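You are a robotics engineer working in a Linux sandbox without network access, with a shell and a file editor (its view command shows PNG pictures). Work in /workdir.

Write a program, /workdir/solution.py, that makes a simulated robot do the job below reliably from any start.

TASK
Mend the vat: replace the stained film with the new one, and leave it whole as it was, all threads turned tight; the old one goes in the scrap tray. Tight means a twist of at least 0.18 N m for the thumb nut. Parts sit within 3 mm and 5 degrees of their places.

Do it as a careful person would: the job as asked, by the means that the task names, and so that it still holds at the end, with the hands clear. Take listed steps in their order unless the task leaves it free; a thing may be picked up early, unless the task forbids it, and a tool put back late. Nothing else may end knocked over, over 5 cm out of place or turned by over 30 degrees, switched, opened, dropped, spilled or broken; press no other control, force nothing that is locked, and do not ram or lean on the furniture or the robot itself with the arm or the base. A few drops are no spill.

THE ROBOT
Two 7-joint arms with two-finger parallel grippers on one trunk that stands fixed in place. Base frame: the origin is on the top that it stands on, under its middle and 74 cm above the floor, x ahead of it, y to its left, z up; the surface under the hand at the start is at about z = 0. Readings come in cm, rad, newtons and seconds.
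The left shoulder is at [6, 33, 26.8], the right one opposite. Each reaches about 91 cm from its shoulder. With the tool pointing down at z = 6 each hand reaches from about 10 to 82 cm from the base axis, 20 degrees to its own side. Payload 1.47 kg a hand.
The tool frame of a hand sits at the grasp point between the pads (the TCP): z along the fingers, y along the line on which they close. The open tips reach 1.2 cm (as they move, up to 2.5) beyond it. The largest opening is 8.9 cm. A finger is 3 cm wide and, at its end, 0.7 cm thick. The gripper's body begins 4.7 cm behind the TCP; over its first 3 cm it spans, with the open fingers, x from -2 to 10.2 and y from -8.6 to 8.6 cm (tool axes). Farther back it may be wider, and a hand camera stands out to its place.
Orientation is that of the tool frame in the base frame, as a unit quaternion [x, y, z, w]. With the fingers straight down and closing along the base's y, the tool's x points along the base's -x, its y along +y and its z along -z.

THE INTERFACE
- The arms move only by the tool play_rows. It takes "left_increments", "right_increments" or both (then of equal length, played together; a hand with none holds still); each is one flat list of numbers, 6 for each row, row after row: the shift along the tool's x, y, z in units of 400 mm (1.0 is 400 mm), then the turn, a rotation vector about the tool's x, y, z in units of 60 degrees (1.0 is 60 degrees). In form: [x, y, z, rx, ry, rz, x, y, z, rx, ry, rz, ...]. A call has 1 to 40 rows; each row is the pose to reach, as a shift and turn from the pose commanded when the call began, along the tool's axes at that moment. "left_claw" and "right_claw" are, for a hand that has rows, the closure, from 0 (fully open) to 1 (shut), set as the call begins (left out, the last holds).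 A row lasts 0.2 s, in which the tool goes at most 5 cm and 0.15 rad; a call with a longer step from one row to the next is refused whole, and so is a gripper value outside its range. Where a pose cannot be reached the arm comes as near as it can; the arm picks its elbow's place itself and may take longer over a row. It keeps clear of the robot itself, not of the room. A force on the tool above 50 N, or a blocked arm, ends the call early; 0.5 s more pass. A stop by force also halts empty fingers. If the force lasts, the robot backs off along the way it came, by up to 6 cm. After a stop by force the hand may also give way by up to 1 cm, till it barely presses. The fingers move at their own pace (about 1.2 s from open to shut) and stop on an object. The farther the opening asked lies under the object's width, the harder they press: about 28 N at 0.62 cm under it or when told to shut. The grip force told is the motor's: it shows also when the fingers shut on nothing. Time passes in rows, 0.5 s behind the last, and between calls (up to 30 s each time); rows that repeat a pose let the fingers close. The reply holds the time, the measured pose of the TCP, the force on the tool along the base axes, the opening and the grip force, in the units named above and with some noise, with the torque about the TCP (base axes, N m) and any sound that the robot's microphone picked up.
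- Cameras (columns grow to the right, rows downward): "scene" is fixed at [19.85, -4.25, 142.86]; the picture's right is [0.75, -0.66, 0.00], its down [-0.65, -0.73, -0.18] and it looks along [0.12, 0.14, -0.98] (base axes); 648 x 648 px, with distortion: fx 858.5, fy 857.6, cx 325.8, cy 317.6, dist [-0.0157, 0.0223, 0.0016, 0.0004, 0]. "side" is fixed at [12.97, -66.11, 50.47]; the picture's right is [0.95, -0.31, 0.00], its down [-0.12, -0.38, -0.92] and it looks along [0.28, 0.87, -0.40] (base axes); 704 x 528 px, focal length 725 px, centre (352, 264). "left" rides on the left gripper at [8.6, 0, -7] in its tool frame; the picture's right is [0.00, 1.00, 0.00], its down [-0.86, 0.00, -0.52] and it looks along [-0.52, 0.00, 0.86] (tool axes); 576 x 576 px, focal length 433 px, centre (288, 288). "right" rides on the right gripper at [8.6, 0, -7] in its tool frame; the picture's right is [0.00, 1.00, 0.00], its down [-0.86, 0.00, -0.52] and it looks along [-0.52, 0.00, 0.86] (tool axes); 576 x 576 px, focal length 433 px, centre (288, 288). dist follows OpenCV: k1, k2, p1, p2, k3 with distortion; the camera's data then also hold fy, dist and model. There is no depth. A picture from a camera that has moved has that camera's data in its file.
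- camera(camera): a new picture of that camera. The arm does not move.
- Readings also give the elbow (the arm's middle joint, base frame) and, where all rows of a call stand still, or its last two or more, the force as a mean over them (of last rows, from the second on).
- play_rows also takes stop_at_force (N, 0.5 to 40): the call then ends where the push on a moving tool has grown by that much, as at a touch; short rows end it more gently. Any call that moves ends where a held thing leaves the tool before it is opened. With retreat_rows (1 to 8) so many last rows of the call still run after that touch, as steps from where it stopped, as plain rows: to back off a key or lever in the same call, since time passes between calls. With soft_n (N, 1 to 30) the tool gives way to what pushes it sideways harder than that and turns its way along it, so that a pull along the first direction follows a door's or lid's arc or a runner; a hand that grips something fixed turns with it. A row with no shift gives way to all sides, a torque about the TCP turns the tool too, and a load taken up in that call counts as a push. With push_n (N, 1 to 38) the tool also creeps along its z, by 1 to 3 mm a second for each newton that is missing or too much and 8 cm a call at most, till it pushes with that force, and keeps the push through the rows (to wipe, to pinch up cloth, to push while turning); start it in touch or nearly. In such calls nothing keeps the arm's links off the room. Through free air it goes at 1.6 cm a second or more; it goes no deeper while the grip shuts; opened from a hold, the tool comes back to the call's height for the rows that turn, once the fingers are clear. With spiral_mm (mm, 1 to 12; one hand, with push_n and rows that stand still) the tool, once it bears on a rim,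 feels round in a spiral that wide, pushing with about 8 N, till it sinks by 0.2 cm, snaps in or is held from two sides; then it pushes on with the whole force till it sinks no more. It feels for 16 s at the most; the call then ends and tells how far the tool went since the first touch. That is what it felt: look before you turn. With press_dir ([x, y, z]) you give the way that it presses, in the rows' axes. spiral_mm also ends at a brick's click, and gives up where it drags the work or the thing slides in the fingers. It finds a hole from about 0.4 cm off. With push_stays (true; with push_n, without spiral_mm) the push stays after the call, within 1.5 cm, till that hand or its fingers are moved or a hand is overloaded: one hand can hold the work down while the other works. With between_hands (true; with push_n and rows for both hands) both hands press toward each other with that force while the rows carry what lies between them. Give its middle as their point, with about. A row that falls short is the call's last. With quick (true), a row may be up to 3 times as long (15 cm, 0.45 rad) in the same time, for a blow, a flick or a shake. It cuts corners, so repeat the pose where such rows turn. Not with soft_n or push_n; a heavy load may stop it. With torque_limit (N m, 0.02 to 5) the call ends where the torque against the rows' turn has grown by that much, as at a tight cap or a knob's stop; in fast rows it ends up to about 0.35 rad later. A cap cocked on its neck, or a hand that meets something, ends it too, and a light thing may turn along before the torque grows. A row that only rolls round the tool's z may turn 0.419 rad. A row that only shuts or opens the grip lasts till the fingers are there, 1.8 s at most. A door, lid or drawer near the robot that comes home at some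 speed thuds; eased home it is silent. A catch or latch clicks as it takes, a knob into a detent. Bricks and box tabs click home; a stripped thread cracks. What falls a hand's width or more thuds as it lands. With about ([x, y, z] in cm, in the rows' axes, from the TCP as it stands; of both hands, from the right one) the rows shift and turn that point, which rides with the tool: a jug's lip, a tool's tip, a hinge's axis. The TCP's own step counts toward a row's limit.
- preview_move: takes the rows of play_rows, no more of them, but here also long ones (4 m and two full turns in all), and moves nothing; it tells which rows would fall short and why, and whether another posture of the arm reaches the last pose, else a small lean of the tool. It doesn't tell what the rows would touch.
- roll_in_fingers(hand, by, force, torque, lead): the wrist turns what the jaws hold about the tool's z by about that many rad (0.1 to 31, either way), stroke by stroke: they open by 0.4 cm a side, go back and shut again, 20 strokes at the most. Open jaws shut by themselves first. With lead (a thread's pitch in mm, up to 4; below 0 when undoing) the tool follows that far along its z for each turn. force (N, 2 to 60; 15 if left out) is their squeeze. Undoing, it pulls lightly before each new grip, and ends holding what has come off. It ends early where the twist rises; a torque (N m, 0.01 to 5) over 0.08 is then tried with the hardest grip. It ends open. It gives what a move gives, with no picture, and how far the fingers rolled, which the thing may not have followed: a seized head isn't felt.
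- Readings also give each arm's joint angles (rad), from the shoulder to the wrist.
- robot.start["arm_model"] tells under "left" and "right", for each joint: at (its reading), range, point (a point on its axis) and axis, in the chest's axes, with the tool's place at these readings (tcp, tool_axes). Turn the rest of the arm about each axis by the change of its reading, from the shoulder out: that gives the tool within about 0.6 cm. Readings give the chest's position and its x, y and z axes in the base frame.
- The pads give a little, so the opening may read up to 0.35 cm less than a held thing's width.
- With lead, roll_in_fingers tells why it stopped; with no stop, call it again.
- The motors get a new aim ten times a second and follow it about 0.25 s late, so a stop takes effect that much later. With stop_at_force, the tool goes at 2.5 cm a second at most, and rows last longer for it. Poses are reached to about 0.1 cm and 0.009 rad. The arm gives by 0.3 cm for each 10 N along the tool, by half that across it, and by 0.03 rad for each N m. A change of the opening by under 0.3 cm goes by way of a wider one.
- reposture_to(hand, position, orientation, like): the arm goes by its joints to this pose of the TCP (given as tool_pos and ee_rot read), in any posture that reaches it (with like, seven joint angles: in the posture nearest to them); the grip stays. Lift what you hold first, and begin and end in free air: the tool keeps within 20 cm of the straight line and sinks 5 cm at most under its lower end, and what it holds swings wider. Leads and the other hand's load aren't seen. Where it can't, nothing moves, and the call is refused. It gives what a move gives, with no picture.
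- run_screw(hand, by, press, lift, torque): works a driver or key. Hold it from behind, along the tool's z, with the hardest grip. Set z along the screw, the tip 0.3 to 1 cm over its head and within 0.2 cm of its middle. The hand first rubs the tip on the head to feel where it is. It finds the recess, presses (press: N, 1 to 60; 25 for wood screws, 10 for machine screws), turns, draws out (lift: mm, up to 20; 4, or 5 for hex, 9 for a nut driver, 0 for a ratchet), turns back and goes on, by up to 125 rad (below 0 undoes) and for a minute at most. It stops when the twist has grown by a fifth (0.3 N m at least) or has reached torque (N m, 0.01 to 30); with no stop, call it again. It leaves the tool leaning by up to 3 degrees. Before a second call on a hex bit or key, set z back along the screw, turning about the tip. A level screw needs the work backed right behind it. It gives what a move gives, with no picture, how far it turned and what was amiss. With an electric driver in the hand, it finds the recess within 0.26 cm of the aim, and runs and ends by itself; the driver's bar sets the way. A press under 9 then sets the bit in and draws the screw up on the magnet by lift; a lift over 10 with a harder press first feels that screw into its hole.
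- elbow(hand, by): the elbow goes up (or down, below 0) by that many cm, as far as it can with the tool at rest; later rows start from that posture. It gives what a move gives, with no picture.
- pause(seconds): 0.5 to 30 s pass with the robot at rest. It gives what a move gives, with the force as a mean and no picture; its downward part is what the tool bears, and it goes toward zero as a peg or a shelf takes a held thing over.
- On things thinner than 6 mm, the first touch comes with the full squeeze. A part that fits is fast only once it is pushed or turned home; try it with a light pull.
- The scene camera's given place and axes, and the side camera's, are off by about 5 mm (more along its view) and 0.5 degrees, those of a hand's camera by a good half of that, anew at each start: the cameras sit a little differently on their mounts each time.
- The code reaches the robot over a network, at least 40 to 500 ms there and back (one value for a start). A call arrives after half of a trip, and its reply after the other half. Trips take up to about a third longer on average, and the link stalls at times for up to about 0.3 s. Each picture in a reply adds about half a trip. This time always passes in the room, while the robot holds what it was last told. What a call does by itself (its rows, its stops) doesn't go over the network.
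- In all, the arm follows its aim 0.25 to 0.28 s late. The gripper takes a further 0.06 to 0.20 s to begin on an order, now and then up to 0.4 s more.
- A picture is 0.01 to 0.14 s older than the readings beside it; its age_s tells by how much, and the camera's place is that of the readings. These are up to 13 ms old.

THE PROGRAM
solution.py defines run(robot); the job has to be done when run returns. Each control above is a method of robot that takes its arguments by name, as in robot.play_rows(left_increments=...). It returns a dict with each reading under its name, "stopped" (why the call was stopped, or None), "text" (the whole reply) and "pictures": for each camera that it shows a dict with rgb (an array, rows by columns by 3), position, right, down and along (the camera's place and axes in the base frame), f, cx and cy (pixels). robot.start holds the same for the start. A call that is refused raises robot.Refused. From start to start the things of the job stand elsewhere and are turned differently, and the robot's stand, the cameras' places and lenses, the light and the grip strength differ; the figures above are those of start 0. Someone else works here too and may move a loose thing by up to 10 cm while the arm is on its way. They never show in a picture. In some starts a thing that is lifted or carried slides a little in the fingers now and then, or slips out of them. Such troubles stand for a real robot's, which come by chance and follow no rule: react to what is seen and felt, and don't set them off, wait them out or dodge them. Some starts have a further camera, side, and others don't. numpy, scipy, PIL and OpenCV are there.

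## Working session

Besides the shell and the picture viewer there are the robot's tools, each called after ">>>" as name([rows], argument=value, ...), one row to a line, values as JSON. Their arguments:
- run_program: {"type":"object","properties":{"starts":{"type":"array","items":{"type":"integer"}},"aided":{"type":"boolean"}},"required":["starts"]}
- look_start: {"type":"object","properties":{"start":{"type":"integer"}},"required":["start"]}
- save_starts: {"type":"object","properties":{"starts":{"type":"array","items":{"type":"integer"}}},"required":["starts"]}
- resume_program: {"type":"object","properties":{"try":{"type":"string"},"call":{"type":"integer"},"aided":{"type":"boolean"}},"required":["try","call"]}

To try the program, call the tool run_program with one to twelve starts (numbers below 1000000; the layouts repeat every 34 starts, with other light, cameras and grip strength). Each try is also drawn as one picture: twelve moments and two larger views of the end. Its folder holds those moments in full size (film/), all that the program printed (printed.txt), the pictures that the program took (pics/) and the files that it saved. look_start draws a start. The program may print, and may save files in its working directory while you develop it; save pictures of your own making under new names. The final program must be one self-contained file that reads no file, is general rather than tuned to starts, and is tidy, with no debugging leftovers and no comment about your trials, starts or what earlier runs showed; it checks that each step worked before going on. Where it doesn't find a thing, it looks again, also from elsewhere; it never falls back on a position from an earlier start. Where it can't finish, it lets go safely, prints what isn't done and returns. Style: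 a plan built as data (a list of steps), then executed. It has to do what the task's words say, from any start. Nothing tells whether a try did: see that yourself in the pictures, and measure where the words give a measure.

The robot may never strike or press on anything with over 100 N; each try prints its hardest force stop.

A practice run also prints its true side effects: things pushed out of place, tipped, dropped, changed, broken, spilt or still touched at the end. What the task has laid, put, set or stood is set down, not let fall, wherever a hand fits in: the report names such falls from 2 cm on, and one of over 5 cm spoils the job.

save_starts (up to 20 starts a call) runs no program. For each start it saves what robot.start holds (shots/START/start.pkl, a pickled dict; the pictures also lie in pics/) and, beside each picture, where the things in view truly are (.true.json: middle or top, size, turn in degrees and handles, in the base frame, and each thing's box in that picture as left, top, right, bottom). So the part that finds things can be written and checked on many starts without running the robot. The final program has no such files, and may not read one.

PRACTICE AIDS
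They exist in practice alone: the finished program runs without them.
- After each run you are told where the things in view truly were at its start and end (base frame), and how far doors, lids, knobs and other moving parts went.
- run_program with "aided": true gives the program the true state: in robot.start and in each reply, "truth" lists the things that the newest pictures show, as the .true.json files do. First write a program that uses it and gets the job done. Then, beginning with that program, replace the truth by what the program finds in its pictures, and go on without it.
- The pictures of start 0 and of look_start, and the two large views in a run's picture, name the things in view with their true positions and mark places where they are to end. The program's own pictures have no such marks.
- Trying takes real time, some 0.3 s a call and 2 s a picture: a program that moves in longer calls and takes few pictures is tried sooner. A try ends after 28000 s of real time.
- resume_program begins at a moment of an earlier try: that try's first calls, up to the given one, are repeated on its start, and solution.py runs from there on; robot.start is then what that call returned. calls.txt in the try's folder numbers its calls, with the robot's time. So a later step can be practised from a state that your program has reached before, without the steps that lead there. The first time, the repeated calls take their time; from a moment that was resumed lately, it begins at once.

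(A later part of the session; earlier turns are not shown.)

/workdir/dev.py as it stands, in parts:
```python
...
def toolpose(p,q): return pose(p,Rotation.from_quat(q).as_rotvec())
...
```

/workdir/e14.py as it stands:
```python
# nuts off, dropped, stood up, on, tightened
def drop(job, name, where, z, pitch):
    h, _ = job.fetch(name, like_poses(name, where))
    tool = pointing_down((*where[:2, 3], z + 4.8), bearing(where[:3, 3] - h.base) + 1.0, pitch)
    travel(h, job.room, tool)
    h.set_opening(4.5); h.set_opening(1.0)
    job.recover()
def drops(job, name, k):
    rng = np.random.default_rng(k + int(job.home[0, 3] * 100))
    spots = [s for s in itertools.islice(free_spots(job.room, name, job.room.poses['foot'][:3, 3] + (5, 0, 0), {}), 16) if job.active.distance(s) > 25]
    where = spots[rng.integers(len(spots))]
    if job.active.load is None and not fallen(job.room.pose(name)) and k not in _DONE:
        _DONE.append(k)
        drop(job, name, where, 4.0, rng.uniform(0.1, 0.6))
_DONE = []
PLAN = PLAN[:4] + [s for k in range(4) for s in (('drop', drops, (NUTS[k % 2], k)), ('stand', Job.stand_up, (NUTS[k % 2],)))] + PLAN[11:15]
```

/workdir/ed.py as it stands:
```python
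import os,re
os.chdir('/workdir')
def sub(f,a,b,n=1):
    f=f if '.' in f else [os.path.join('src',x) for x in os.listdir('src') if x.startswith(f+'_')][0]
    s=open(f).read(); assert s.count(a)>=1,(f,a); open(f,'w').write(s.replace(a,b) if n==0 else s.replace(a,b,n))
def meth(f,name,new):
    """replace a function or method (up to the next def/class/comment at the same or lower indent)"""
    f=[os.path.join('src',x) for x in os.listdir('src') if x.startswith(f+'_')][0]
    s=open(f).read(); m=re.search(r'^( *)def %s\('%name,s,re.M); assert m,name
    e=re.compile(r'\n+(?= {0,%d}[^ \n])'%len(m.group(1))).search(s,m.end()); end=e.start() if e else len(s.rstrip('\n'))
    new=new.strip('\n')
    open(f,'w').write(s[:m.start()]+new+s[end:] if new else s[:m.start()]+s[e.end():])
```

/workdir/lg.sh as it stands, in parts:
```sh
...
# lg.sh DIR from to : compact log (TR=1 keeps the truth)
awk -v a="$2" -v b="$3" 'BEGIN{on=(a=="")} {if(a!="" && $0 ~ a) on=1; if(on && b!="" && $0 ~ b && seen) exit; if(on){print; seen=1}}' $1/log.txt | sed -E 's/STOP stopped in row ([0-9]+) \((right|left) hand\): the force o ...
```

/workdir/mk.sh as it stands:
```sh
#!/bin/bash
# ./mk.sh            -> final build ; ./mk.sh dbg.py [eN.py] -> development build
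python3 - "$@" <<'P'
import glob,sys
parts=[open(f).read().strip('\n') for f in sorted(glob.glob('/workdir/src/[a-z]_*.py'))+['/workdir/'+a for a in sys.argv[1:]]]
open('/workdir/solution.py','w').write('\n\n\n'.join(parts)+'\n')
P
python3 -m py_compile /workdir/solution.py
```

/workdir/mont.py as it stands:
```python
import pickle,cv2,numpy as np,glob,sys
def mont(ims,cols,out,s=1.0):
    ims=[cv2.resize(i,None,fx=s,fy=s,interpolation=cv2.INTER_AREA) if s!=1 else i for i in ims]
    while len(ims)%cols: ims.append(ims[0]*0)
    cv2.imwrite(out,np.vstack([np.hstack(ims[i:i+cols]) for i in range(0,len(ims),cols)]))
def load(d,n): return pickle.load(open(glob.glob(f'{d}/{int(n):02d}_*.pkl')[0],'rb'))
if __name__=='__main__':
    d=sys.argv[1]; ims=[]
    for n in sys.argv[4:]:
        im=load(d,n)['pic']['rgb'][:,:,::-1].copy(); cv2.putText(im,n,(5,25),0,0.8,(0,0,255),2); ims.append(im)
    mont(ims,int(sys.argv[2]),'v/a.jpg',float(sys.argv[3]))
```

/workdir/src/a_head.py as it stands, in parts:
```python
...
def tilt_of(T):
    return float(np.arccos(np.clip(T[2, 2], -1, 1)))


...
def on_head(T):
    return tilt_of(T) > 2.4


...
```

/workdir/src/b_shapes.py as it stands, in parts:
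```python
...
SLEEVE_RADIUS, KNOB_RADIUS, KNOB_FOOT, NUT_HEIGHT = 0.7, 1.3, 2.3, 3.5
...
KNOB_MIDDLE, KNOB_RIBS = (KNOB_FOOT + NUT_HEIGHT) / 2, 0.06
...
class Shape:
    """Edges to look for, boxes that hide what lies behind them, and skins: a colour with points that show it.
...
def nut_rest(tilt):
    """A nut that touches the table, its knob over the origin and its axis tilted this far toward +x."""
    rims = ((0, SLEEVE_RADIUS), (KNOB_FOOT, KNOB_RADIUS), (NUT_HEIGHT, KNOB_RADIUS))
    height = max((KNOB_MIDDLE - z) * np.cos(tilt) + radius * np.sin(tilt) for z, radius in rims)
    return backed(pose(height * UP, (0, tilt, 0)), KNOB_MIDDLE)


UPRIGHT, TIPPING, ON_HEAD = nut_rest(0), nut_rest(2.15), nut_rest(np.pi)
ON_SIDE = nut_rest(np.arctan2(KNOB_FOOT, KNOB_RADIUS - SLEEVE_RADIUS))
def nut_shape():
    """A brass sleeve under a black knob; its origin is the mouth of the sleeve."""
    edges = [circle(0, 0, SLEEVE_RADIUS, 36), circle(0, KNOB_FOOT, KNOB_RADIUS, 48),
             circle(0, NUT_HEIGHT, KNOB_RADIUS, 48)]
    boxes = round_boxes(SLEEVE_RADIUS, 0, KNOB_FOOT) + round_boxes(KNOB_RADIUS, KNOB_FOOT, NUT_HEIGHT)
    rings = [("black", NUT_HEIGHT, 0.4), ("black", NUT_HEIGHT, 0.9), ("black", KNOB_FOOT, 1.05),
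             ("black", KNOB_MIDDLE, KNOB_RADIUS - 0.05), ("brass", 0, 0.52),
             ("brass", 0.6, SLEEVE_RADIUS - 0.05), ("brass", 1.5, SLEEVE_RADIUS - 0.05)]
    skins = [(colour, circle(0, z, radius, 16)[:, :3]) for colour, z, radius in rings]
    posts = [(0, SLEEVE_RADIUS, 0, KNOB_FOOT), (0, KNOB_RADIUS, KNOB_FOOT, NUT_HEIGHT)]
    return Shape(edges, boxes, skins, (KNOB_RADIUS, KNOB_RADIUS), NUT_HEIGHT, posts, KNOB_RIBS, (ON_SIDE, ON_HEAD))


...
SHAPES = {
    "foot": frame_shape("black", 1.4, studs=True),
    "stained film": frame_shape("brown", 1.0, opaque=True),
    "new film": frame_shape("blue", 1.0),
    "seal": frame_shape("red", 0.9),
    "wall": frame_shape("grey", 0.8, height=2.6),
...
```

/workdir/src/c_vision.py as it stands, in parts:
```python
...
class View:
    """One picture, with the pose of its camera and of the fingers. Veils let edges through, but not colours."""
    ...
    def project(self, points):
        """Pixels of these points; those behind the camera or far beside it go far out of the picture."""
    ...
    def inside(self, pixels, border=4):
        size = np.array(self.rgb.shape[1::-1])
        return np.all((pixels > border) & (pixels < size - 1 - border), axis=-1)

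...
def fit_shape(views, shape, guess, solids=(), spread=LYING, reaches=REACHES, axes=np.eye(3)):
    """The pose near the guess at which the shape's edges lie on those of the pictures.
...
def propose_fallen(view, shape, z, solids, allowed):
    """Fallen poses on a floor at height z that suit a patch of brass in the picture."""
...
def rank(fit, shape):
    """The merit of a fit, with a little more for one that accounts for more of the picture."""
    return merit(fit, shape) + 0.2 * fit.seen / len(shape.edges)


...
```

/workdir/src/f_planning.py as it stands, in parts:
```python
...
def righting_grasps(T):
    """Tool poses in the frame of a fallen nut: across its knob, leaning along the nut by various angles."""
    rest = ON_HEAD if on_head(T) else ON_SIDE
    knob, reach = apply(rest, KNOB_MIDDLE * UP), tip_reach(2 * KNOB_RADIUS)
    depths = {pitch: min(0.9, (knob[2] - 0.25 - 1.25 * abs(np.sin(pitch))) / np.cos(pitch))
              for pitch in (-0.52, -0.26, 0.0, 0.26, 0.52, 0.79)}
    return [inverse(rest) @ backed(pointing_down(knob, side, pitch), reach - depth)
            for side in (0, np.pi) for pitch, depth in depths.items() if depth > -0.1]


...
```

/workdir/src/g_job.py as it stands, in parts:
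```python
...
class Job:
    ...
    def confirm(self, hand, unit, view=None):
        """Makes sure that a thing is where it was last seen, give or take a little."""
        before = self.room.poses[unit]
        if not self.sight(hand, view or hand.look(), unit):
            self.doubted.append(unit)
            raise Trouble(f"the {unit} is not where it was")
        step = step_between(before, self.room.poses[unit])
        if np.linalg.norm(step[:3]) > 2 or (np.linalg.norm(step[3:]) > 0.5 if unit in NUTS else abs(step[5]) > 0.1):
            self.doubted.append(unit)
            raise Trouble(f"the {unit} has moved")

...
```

View /workdir/v/a.jpg

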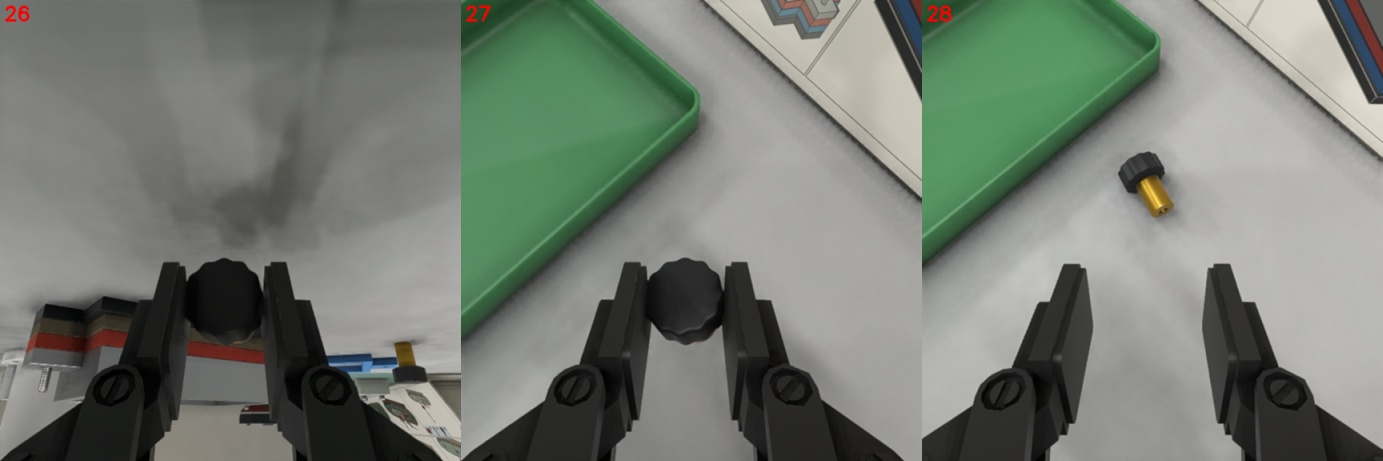

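```bash
cd /workdir && cat > /tmp/p.py <<'E'
from ed import *
sub('b','UPRIGHT, TIPPING, ON_HEAD = nut_rest(0), nut_rest(2.15), nut_rest(np.pi)','ON_RIM, TIPPING, ON_HEAD = nut_rest(1.6), nut_rest(2.15), nut_rest(np.pi)')
sub('b','    return Shape(edges, boxes, skins, (KNOB_RADIUS, KNOB_RADIUS), NUT_HEIGHT, posts, KNOB_RIBS, (ON_SIDE, ON_HEAD))','    falls = (ON_SIDE, ON_RIM, ON_HEAD)\n    return Shape(edges, boxes, skins, (KNOB_RADIUS, KNOB_RADIUS), NUT_HEIGHT, posts, KNOB_RIBS, falls)')
sub('f','rest = ON_HEAD if on_head(T) else ON_SIDE','rest = nut_rest(tilt_of(T))')
E
python3 /tmp/p.py; grep -n UPRIGHT src/*.py; sed -n 30,50p t16.py; cat > t20.py <<'E'
from dev import *
for f in sorted(glob.glob('runs/02[346]_*/*.pkl')):
    o=pickle.load(open(f,'rb'))
    if o['mount'] is None or not o['truth'] or o['load']: continue
    ts=[t for t in o['truth'] if t['name']=='thumb nut' and 'centre' in t and 60<t['tilt']<110]
    if not ts: continue
    t=ts[0]; c=np.array(t['centre'])
    if t['tilt']<85 and hash(f)%4: continue
    v=View(o['pic'],o['mount'],toolpose(o['p'],o['q']),o['op'])
    if not v.inside(v.project(c[None])[0],40) or c[2]>1.6: continue
    sh=SHAPES['first nut']
    fits=[fit_shape([v],sh,g) for g in propose_fallen(v,sh,0,(),lambda T:np.linalg.norm(T[:2,3]-c[:2])<4)]
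    print(f[5:],t['tilt'],{k:round(max([rank(x,sh) for x in fits if abs(np.degrees(tilt_of(x.pose))-k)<5],default=0),2) for k in (75,92)})
E
python3 t20.py
```

```text
        res.append((m(b(good)),m(b(bad)),t['tilt'],'%s t%d d%.0f good %s bad %s'%(f[5:],t['tilt'],np.linalg.norm(v.eye-c),d(b(good)),d(b(bad)))))
    return res
if __name__=='__main__':
    fs=sorted(f for p in sys.argv[1:] for f in glob.glob(p+'/*.pkl'))
    with Pool(os.cpu_count()) as P: R=sum(P.map(one,fs),[])
    up=[r for r in R if r[2]<20]; fa=[r for r in R if r[2]>=20]
    for name,L in (('up',up),('fallen',fa)):
        if not L: continue
        print(name,len(L),'good pct',np.percentile([r[0] for r in L],[0,2,10,50,90]).round(2),'bad',np.percentile([r[1] for r in L],[50,90,98,100]).round(2))
        for r in sorted(L,key=lambda r:r[0]-r[1])[:10]: print('  ',r[3])
024_start0/27_left.pkl 76 {75: np.float64(0.89), 92: np.float64(0.81)}
024_start0/31_left.pkl 76 {75: np.float64(0.84), 92: np.float64(0.78)}
024_start0/32_left.pkl 76 {75: np.float64(0.87), 92: np.float64(0.76)}
024_start0/39_left.pkl 76 {75: np.float64(0.87), 92: np.float64(0.79)}
024_start0/43_left.pkl 76 {75: np.float64(0.89), 92: np.float64(0.77)}
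024_start0/51_left.pkl 76 {75: np.float64(0.88), 92: np.float64(0.76)}
024_start0/63_left.pkl 76 {75: np.float64(0.89), 92: np.float64(0.74)}
024_start0/64_left.pkl 76 {75: np.float64(0.89), 92: np.float64(0.77)}
024_start0/68_left.pkl 76 {75: np.float64(0.85), 92: np.float64(0.78)}
024_start0/79_left.pkl 76 {75: np.float64(0.89), 92: np.float64(0.79)}
024_start0/83_left.pkl 76 {75: np.float64(0.88), 92: np.float64(0.8)}
024_start0/84_left.pkl 76 {75: np.float64(0.89), 92: np.float64(0.78)}
024_start0/87_left.pkl 76 {75: np.float64(0.88), 92: np.float64(0.77)}
024_start0/92_left.pkl 76 {75: np.float64(0.88), 92: np.float64(0.75)}
024_start0/95_left.pkl 76 {75: np.float64(0.87), 92: np.float64(0.77)}
024_start0/99_left.pkl 76 {75: np.float64(0.86), 92: np.float64(0.8)}
024_start1/22_right.pkl 93 {75: np.float64(0.87), 92: np.float64(1.05)}
024_start2/24_right.pkl 76 {75: np.float64(1.03), 92: np.float64(0.63)}
024_start2/35_right.pkl 76 {75: np.float64(0.85), 92: np.float64(0.74)}
024_start9/22_right.pkl 76 {75: np.float64(1.01), 92: np.float64(0.72)}
024_start9/23_right.pkl 76 {75: np.float64(1.0), 92: np.float64(0.86)}
024_start9/32_right.pkl 77 {75: np.float64(1.09), 92: np.float64(0.8)}
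024_start9/33_right.pkl 77 {75: np.float64(0.94), 92: np.float64(0.84)}
026_start0/25_left.pkl 76 {75: np.float64(1.06), 92: np.float64(0.66)}
026_start0/32_left.pkl 93 {75: np.float64(0.93), 92: np.float64(0.84)}
026_start0/33_left.pkl 93 {75: np.float64(0.84), 92: np.float64(1.0)}
026_start0/35_left.pkl 93 {75: np.float64(0.85), 92: np.float64(1.11)}
026_start1/23_right.pkl 76 {75: np.float64(1.02), 92: np.float64(0.86)}
026_start1/25_right.pkl 76 {75: np.float64(1.03), 92: np.float64(0.74)}
026_start1/39_right.pkl 76 {75: np.float64(1.07), 92: np.float64(0.84)}
026_start1/43_right.pkl 76 {75: np.float64(1.01), 92: np.float64(0.77)}
026_start1/48_right.pkl 76 {75: np.float64(1.0), 92: np.float64(0.75)}
026_start1/51_right.pkl 76 {75: np.float64(1.05), 92: np.float64(0.67)}
026_start1/52_right.pkl 76 {75: np.float64(1.05), 92: np.float64(0.85)}
026_start1/57_right.pkl 76 {75: np.float64(1.05), 92: np.float64(0.85)}
026_start1/70_right.pkl 76 {75: np.float64(1.05), 92: np.float64(0.85)}
026_start2/22_right.pkl 93 {75: np.float64(0.84), 92: np.float64(1.02)}
026_start2/23_right.pkl 93 {75: np.float64(0.88), 92: np.float64(0.88)}
026_start2/25_right.pkl 93 {75: np.float64(0.37), 92: np.float64(0.51)}
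026_start2/28_right.pkl 93 {75: np.float64(0.84), 92: np.float64(0.95)}
026_start2/29_right.pkl 93 {75: np.float64(0.76), 92: np.float64(0.97)}
026_start2/30_right.pkl 93 {75: np.float64(0.47), 92: np.float64(0.54)}
026_start2/38_right.pkl 76 {75: np.float64(0.89), 92: np.float64(0.78)}
026_start2/39_right.pkl 76 {75: np.float64(0.86), 92: np.float64(0.7)}
026_start2/43_right.pkl 76 {75: np.float64(0.97), 92: np.float64(0.65)}
026_start2/58_right.pkl 76 {75: np.float64(1.04), 92: np.float64(0.83)}
```

```bash
cd /workdir && cat > /tmp/p.py <<'E'
from ed import *
sub('b','nut_rest(1.6),','nut_rest(1.62),')
sub('g','np.linalg.norm(step[3:]) > 0.5 if','np.linalg.norm(step[3:]) > 0.25 if')
E
python3 /tmp/p.py; ./mk.sh dbg.py e14.py
```

```text
(no output)
```

>>> run_program(starts=[1,9,7,12], aided=true)

```text
start 1: the program ran to its end; ended at 1491 s after 1005 calls; force stops 0; side effects: none; picture: runs/027_start1/film.png
truly, at the start (base frame, cm): vat foot middle [22.6, -10.2, 2.5], turned -124.0 degrees; new film middle [29.3, -40.0, 0.5], turned -4.0 degrees; seal frame middle [22.6, -10.2, 2.2], turned -124.0 degrees; vat wall middle [22.6, -10.2, 4.0], turned -124.0 degrees; thumb nut middle [27.7, -2.8, 5.3], turned -124.0 degrees; thumb nut middle [17.6, -17.6, 5.3], turned -124.0 degrees; stained film middle [22.6, -10.2, 1.4], turned -124.0 degrees; scrap tray top [34.6, 14.5, 0.4], turned 0.0 degrees; vat leaflet middle [53.1, -24.5, 13.3], turned -95.0 degrees; scrap tray middle [34.6, 14.5, 1.3], turned 0.0 degrees
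truly, at the end (base frame, cm): vat foot middle [20.7, -6.2, 2.5], turned -124.0 degrees; new film middle [29.3, -40.0, 0.5], turned -4.0 degrees; seal frame middle [20.7, -6.2, 2.3], turned -124.0 degrees; vat wall middle [20.7, -6.2, 4.0], turned -124.0 degrees; thumb nut middle [39.1, -8.0, 1.8], turned -176.0 degrees; thumb nut middle [39.1, -16.6, 1.2], turned -82.0 degrees; stained film middle [20.7, -6.2, 1.4], turned -124.0 degrees; scrap tray top [34.6, 14.5, 0.4], turned 0.0 degrees; towing post middle [25.6, -55.5, 1.4], turned -86.0 degrees; life raft middle [33.1, -55.5, 1.1], turned -92.0 degrees; bollard middle [25.6, -62.5, 1.0], turned -102.0 degrees; smoke stack middle [33.1, -62.5, 2.0], turned -81.0 degrees; crane post middle [25.6, -69.5, 2.2], turned -101.0 degrees; radar scanner middle [39.4, -54.5, 0.8], turned -93.0 degrees; anchor windlass middle [33.1, -69.5, 1.2], turned -89.0 degrees; crane jib middle [39.7, -62.7, 1.2], turned -92.0 degrees
drop: the fingers did not close on the second nut
stand: the second nut has moved
stand: there is no clear way for the right hand
stand: there is no clear way for the right hand
stand: the first nut has moved
stand: the second nut does not stay upright
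stand: the second nut does not stay upright
stand: the second nut does not stay upright
stand: the second nut does not stay upright
stand: the second nut does not stay upright
stand: the second nut does not stay upright
stand: the second nut does not stay upright
stand: the second nut does not stay upright
Not done: stand; screw on the first nut; screw on the second nut; tighten the second nut; tighten the first nut

start 9: the program crashed; ended at 872 s after 597 calls; force stops 0; side effects: none; picture: runs/027_start9/film.png
truly, at the start (base frame, cm): vat foot middle [18.9, -10.9, 2.5], turned -78.0 degrees; new film middle [31.8, -22.1, 0.5], turned 29.0 degrees; seal frame middle [18.9, -10.9, 2.2], turned -78.0 degrees; vat wall middle [18.9, -10.9, 4.0], turned -78.0 degrees; thumb nut middle [17.0, -2.1, 5.3], turned -78.0 degrees; thumb nut middle [20.8, -19.7, 5.3], turned -78.0 degrees; stained film middle [18.9, -10.9, 1.4], turned -78.0 degrees; scrap tray top [34.6, 24.5, 0.4], turned 0.0 degrees; vat leaflet middle [59.7, -8.7, 13.3], turned -88.0 degrees; scrap tray middle [34.6, 24.5, 1.3], turned 0.0 degrees
truly, at the end (base frame, cm): vat foot middle [18.8, -3.1, 2.5], turned -78.0 degrees; new film middle [31.8, -22.1, 0.5], turned 29.0 degrees; seal frame middle [18.8, -3.1, 2.3], turned -78.0 degrees; vat wall middle [18.8, -3.1, 4.0], turned -78.0 degrees; thumb nut middle [44.2, -7.9, 1.8], turned -148.0 degrees; thumb nut middle [17.0, 5.8, 5.3], turned -78.0 degrees; stained film middle [18.8, -3.1, 1.4], turned -78.0 degrees; scrap tray top [34.6, 24.5, 0.4], turned 0.0 degrees; scrap tray middle [34.6, 24.5, 1.3], turned 0.0 degrees; vent cap middle [28.3, 62.0, 1.3], turned -90.0 degrees; battery pack middle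 [18.8, 62.0, 1.1], turned -101.0 degrees; charcoal cartridge middle [36.8, 68.0, 2.9], turned -90.0 degrees; filter chassis middle [26.8, 83.0, 1.1], turned -90.0 degrees
stand: the first nut has moved
stand: there is no clear way for the right hand
stand: there is no clear way for the right hand
stand: there is no clear way for the right hand
stand: the first nut does not stay upright
drop: there is no clear way for the right hand
stand: the first nut has moved
drop: there is no clear way for the right hand
Traceback (most recent call last):
  File "solution.py", line 1912, in run
    if not carry_out(job, title, step, arguments):
           ~~~~~~~~~^^^^^^^^^^^^^^^^^^^^^^^^^^^^^
  File "solution.py", line 1900, in carry_out
    step(job, *arguments)
    ~~~~^^^^^^^^^^^^^^^^^
  File "solution.py", line 1791, in screw_on
    self.stand_up(name)
    ~~~~~~~~~~~~~^^^^^^
  File "solution.py", line 1542, in stand_up
    T, askew = room.pose(name), fallen(room.pose(name))
               ~~~~~~~~~^^^^^^
  File "solution.py", line 675, in pose
    return self.seat(name) if name in self.pile else self.poses[name]
                                                     ~~~~~~~~~~^^^^^^
KeyError: 'second nut'

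start 7: the program ran to its end; ended at 786 s after 464 calls; force stops 0; side effects: none; picture: runs/027_start7/film.png
truly, at the start (base frame, cm): vat foot middle [21.2, -7.4, 2.5], turned -83.0 degrees; new film middle [24.0, -36.9, 0.5], turned 9.0 degrees; seal frame middle [21.2, -7.4, 2.2], turned -83.0 degrees; vat wall middle [21.2, -7.4, 4.0], turned -83.0 degrees; thumb nut middle [20.0, 1.5, 5.3], turned -83.0 degrees; thumb nut middle [22.3, -16.3, 5.3], turned -83.0 degrees; stained film middle [21.2, -7.4, 1.4], turned -83.0 degrees; scrap tray top [34.6, 14.5, 0.4], turned 0.0 degrees; vat leaflet middle [58.3, -19.2, 13.3], turned -80.0 degrees; scrap tray middle [34.6, 14.5, 1.3], turned 0.0 degrees
truly, at the end (base frame, cm): vat foot middle [21.1, -7.7, 2.5], turned -82.0 degrees; new film middle [24.0, -37.1, 0.5], turned 8.0 degrees; seal frame middle [21.1, -7.7, 2.2], turned -82.0 degrees; vat wall middle [21.1, -7.7, 4.0], turned -82.0 degrees; thumb nut middle [19.9, 1.3, 5.3], turned -15.0 degrees; thumb nut middle [22.3, -16.6, 5.3], turned -26.0 degrees; stained film middle [21.1, -7.7, 1.3], turned -82.0 degrees; scrap tray top [34.6, 14.6, 0.4], turned 0.0 degrees; scrap tray middle [34.6, 14.6, 1.3], turned 0.0 degrees; vat leaflet middle [58.3, -19.2, 13.3], turned -80.0 degrees
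The vat is mended.

start 12: the program ran to its end; ended at 1094 s after 731 calls; force stops 0; side effects: none; picture: runs/027_start12/film.png
truly, at the start (base frame, cm): vat foot middle [23.7, -9.4, 2.5], turned -50.0 degrees; new film middle [39.5, -41.1, 0.5], turned -4.0 degrees; seal frame middle [23.7, -9.4, 2.2], turned -50.0 degrees; vat wall middle [23.7, -9.4, 4.0], turned -50.0 degrees; thumb nut middle [17.9, -2.5, 5.3], turned -50.0 degrees; thumb nut middle [29.4, -16.3, 5.3], turned -50.0 degrees; stained film middle [23.7, -9.4, 1.4], turned -50.0 degrees; scrap tray top [34.6, 14.5, 0.4], turned 0.0 degrees; vat leaflet middle [62.5, -6.6, 13.3], turned -91.0 degrees; scrap tray middle [34.6, 14.5, 1.3], turned 0.0 degrees; radar scanner middle [39.4, -54.5, 0.8], turned -93.0 degrees; life raft middle [33.1, -55.5, 1.1], turned -92.0 degrees
truly, at the end (base frame, cm): vat foot middle [23.7, -9.6, 2.5], turned -50.0 degrees; new film middle [39.5, -41.1, 0.5], turned -4.0 degrees; seal frame middle [23.7, -9.6, 2.3], turned -50.0 degrees; vat wall middle [23.7, -9.6, 4.0], turned -50.0 degrees; thumb nut middle [16.9, 9.3, 1.8], turned -92.0 degrees; thumb nut middle [32.2, -1.8, 1.2], turned 162.0 degrees; stained film middle [23.7, -9.6, 1.4], turned -50.0 degrees; scrap tray top [34.6, 14.5, 0.4], turned 0.0 degrees; towing post middle [25.6, -55.5, 1.4], turned -86.0 degrees; life raft middle [33.1, -55.5, 1.1], turned -92.0 degrees; bollard middle [25.6, -62.5, 1.0], turned -102.0 degrees; smoke stack middle [33.1, -62.5, 2.0], turned -81.0 degrees; crane post middle [25.6, -69.5, 2.2], turned -101.0 degrees; radar scanner middle [39.4, -54.5, 0.8], turned -93.0 degrees; anchor windlass middle [33.1, -69.5, 1.2],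 turned -89.0 degrees; crane jib middle [39.7, -62.7, 1.2], turned -92.0 degrees
stand: the second nut has moved
stand: there is no clear way for the right hand
stand: the second nut does not stay upright
stand: the second nut does not stay upright
stand: the second nut does not stay upright
stand: the second nut does not stay upright
stand: the second nut does not stay upright
stand: the second nut does not stay upright
Not done: stand; drop; stand; drop; stand; screw on the first nut; screw on the second nut; tighten the second nut; tighten the first nut
```

```bash
cd /workdir; for s in 1 9 12; do echo == $s; grep -E "^STEP (drop|stand)|^stand up|TROUB|^preview" runs/027_start$s/log.txt | sed -E 's/\(1 is at the shoulder\)//; s/right hand would fall short: row [0-9, ]*//' | cut -c1-135 | awk 'NR<=44'; done
```

```text
== 1
STEP drop
STEP stand
STEP drop
TROUBLE the fingers did not close on the second nut
STEP stand
stand up <38.69 -16.11 3.50 y30.0 t180.0> [inf, inf, 83.308, 200.832] 128 67
TROUBLE the second nut has moved
stand up <31.86 -5.27 0.68 y18.1 t75.4> [5.025, 40.47, 83.15, inf] 128 65
preview (row 6: joint 1, 6 at its end ; short by 1.4 cm and 0.087 rad; another posture of the arm reaches the last pose)
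preview (row 8: joint 1, 6 at its end ; short by 0.9 cm and 0.035 rad; another posture of the arm reaches the last pose)
preview (row 5: joint 1 at its end ; short by 2.5 cm and 0.122 rad; another posture of the arm reaches the last pose)
preview (row 3: joint 1 at its end ; short by 0.5 cm and 0.017 rad; another posture of the arm reaches the last pose)
TROUBLE there is no clear way for the right hand
stand up <31.86 -5.27 0.68 y18.1 t75.4> [45.47, 43.211, 83.295, inf] 128 65
stand up <36.09 -12.65 0.68 y67.7 t75.4> [47.787, 40.725, 83.03, inf] 128 58
stand up <14.97 2.41 0.68 y67.3 t75.4> [4.954, 40.341, 98.672, inf] 128 62
preview (row 6: joint 5, 6 at its end ; short by 0.6 cm and 0.017 rad; another posture of the arm reaches the last pose)
preview (row 6: joint 5, 6 at its end ; short by 0.6 cm and 0.052 rad; another posture of the arm reaches the last pose)
preview (row 8: joint 6 at its end ; short by 0.8 cm and 0.035 rad; another posture of the arm reaches the last pose)
preview (row 8: joint 5, 6, 7 at its end ; short by 0.7 cm and 0.017 rad; another posture of the arm reaches the last pose)
TROUBLE there is no clear way for the right hand
stand up <14.97 2.41 0.68 y67.3 t75.4> [55.782, 44.252, 98.818, inf] 128 59
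stand up <30.90 -20.10 0.68 y44.5 t75.4> [4.883, 40.477, 83.633, inf] 128 68
STEP drop
STEP stand
stand up <33.55 -5.43 3.50 y108.0 t180.0> [inf, inf, 84.323, 201.181] 128 57
TROUBLE the first nut has moved
stand up <35.84 -16.71 0.68 y89.9 t75.4> [13.667, 41.206, 83.487, inf] 128 57
STEP drop
STEP stand
stand up <39.80 4.56 0.68 y-48.2 t75.4> [422.233, 45.319, 113.17, inf] 112 55
stand up <40.70 -16.88 0.68 y-157.4 t75.4> [50.963, 42.196, 132.336, inf] 112 48
stand up <40.76 -16.04 0.68 y-158.0 t75.4> [50.256, 42.229, 131.797, inf] 112 48
stand up <40.74 -15.98 0.68 y-157.9 t75.4> [50.202, 42.228, 131.724, inf] 112 51
TROUBLE the second nut does not stay upright
stand up <40.68 -15.90 0.68 y-157.4 t75.4> [50.119, 42.222, 131.573, inf] 112 51
stand up <40.74 -15.79 0.68 y-157.6 t75.4> [50.062, 42.276, 131.557, inf] 112 51
stand up <40.75 -13.94 0.68 y-157.6 t75.4> [48.511, 42.248, 130.171, inf] 112 47
stand up <40.79 -16.88 0.68 y-157.1 t75.4> [51.018, 42.189, 132.358, inf] 112 48
TROUBLE the second nut does not stay upright
stand up <40.57 -15.91 0.68 y-157.8 t75.4> [50.054, 42.23, 121.187, inf] 112 48
stand up <40.69 -15.90 0.68 y-157.7 t75.4> [50.115, 42.228, 131.619, inf] 112 51
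stand up <40.60 -15.86 0.68 y-157.5 t75.4> [50.037, 42.226, 131.5, inf] 112 51
stand up <40.64 -15.97 0.68 y-158.0 t75.4> [50.129, 42.232, 131.663, inf] 112 48
== 9
STEP drop
STEP stand
stand up <31.51 0.81 3.50 y109.5 t180.0> [inf, inf, 82.72, 200.271] 128 75
TROUBLE the first nut has moved
stand up <40.33 -4.40 0.68 y69.4 t75.4> [10.325, 41.018, 83.601, inf] 128 68
preview (row 7: joint 6 at its end ; short by 0.6 cm and 0.035 rad; another posture of the arm reaches the last pose)
preview (row 9: joint 6 at its end ; short by 2.5 cm and 0.087 rad; another posture of the arm reaches the last pose)
preview (row 6: joint 6 at its end ; short by 0.7 cm and 0.035 rad; another posture of the arm reaches the last pose)
preview (row 11: joint 6 at its end ; short by 1.5 cm and 0.105 rad; another posture of the arm reaches the last pose)
TROUBLE there is no clear way for the right hand
stand up <40.33 -4.40 0.68 y69.4 t75.4> [47.521, 43.254, 84.13, inf] 128 68
stand up <41.95 -7.57 0.68 y67.4 t75.4> [33.09, 41.567, 84.027, inf] 128 67
preview (row 5: joint 6 at its end ; short by 0.6 cm and 0.052 rad; another posture of the arm reaches the last pose)
preview (row 5: joint 6 at its end ; short by 0.9 cm and 0.052 rad; another posture of the arm reaches the last pose)
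preview (row 8: joint 6 at its end ; short by 0.8 cm and 0.087 rad; another posture of the arm reaches the last pose)
preview (row 9: joint 6 at its end ; short by 1.4 cm and 0.035 rad; another posture of the arm reaches the last pose)
TROUBLE there is no clear way for the right hand
stand up <41.95 -7.57 0.68 y67.4 t75.4> [47.424, 43.758, 84.288, inf] 128 67
stand up <43.98 -10.79 0.68 y89.5 t75.4> [47.41, 41.863, 84.597, inf] 128 78
stand up <38.99 7.98 0.68 y45.0 t75.4> [19.609, 41.622, 84.725, inf] 128 71
preview (row 1: the arm is stretched; short by 0.8 cm and 0.07 rad; no clear posture reaches the last pose from here; it does with the 
preview (row 2: joint 6 at its end ; short by 0.4 cm and 0.017 rad; no clear posture reaches the last pose from here; it does with the 
preview (row 6: joint 6, 7 at its end ; short by 3.1 cm and 0.105 rad; no clear posture reaches the last pose from here; it does with t
preview (row 1: the arm is stretched; short by 1.4 cm and 0.07 rad; no clear posture reaches the last pose from here; it does with the 
TROUBLE there is no clear way for the right hand
stand up <38.99 7.98 0.68 y45.0 t75.4> [45.52, 43.823, 84.87, inf] 128 71
stand up <41.88 -7.81 0.68 y67.3 t75.4> [47.417, 43.388, 84.24, inf] 128 69
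stand up <41.89 -7.67 0.68 y66.6 t75.4> [140.336, 43.399, 84.251, inf] 128 69
stand up <41.93 -7.68 0.68 y67.6 t75.4> [47.439, 43.416, 84.268, inf] 128 69
TROUBLE the first nut does not stay upright
stand up <41.87 -7.62 0.68 y67.5 t75.4> [47.449, 43.741, 84.271, inf] 128 67
stand up <44.02 -10.82 0.68 y89.9 t75.4> [46.149, 42.085, 84.604, inf] 128 78
stand up <43.88 -13.84 0.68 y89.8 t75.4> [9.89, 41.962, 84.031, inf] 128 55
STEP drop
preview (row 2: the arm would meet the robot's body; short by 2.2 cm and 0.122 rad; another posture of the arm reaches the last pose)
preview (row 2: the arm would meet the robot's body; short by 0.9 cm and 0.035 rad; another posture of the arm reaches the last pose)
preview (row 3: the arm would meet the robot's body; short by 1.7 cm and 0.122 rad; another posture of the arm reaches the last pose)
preview (row 2: the arm would meet the robot's body; short by 2.7 cm and 0.0 rad; another posture of the arm reaches the last pose)
TROUBLE there is no clear way for the right hand
STEP stand
STEP drop
STEP stand
stand up <26.15 -4.26 3.50 y148.5 t180.0> [inf, inf, 83.318, 200.803] 128 76
TROUBLE the first nut has moved
== 12
STEP drop
STEP stand
stand up <46.56 -9.25 0.68 y-66.4 t75.4> [234.361, 41.747, 83.861, inf] 112 50
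stand up <16.11 3.30 0.68 y68.3 t75.4> [5.063, 40.217, 90.586, inf] 112 56
STEP drop
STEP stand
stand up <51.40 0.32 3.50 y93.0 t180.0> [inf, inf, 88.361, 208.183] 96 54
TROUBLE the second nut has moved
stand up <31.37 -3.75 0.68 y69.7 t75.4> [5.582, 40.421, 82.675, inf] 96 49
preview (row 9: joint 6 at its end ; short by 1.6 cm and 0.087 rad; another posture of the arm reaches the last pose)
preview (row 10: joint 6 at its end ; short by 1.7 cm and 0.052 rad; another posture of the arm reaches the last pose)
preview (row 9: joint 5, 6 at its end ; short by 0.8 cm and 0.035 rad; another posture of the arm reaches the last pose)
preview (row 11: joint 6 at its end ; short by 1.8 cm and 0.052 rad; another posture of the arm reaches the last pose)
TROUBLE there is no clear way for the right hand
stand up <31.37 -3.75 0.68 y69.7 t75.4> [48.243, 42.882, 82.821, inf] 96 49
stand up <30.96 -3.13 0.68 y45.0 t75.4> [48.689, 42.661, 82.6, inf] 96 49
stand up <31.11 -2.99 0.68 y44.6 t75.4> [48.7, 42.726, 82.664, inf] 96 49
stand up <31.02 -2.92 0.68 y45.0 t75.4> [48.693, 42.737, 82.675, inf] 96 49
TROUBLE the second nut does not stay upright
stand up <31.01 -3.00 0.68 y44.8 t75.4> [48.695, 42.709, 82.647, inf] 96 49
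stand up <31.07 -3.05 0.68 y45.2 t75.4> [48.688, 42.696, 82.634, inf] 96 49
stand up <30.92 -3.02 0.68 y45.9 t75.4> [48.675, 42.682, 82.62, inf] 96 49
stand up <30.97 -3.04 0.68 y44.9 t75.4> [48.693, 42.692, 82.631, inf] 96 49
TROUBLE the second nut does not stay upright
stand up <30.88 -3.01 0.68 y45.1 t75.4> [48.687, 42.687, 82.625, inf] 96 49
stand up <31.00 -3.05 0.68 y45.6 t75.4> [48.681, 42.683, 82.621, inf] 96 49
stand up <31.06 -2.96 0.68 y44.9 t75.4> [48.695, 42.726, 82.664, inf] 96 49
stand up <30.89 -3.10 0.68 y45.5 t75.4> [48.68, 42.657, 82.595, inf] 96 49
TROUBLE the second nut does not stay upright
stand up <31.01 -3.06 0.68 y44.5 t75.4> [48.699, 42.69, 82.628, inf] 96 49
stand up <31.06 -3.05 0.68 y45.1 t75.4> [48.69, 42.694, 82.633, inf] 96 49
stand up <30.92 -2.90 0.68 y44.7 t75.4> [48.697, 42.733, 82.671, inf] 96 49
stand up <30.92 -3.06 0.68 y45.1 t75.4> [48.688, 42.676, 82.614, inf] 96 49
TROUBLE the second nut does not stay upright
stand up <31.09 -3.06 0.68 y44.9 t75.4> [48.694, 42.697, 82.636, inf] 96 49
stand up <31.02 -2.83 0.68 y44.5 t75.4> [48.704, 42.777, 82.715, inf] 96 49
stand up <30.94 -3.07 0.68 y45.4 t75.4> [48.682, 42.673, 82.611, inf] 96 49
stand up <30.82 -3.09 0.68 y45.5 t75.4> [48.679, 42.654, 82.593, inf] 96 49
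TROUBLE the second nut does not stay upright
stand up <31.13 -3.03 0.68 y45.7 t75.4> [48.68, 42.705, 82.643, inf] 96 49
stand up <31.00 -3.01 0.68 y45.2 t75.4> [48.688, 42.701, 82.639, inf] 96 49
stand up <30.94 -2.90 0.68 y44.5 t75.4> [48.701, 42.737, 82.675, inf] 96 49
stand up <31.15 -3.10 0.68 y45.3 t75.4> [48.687, 42.687, 82.625, inf] 96 49
TROUBLE the second nut does not stay upright
```

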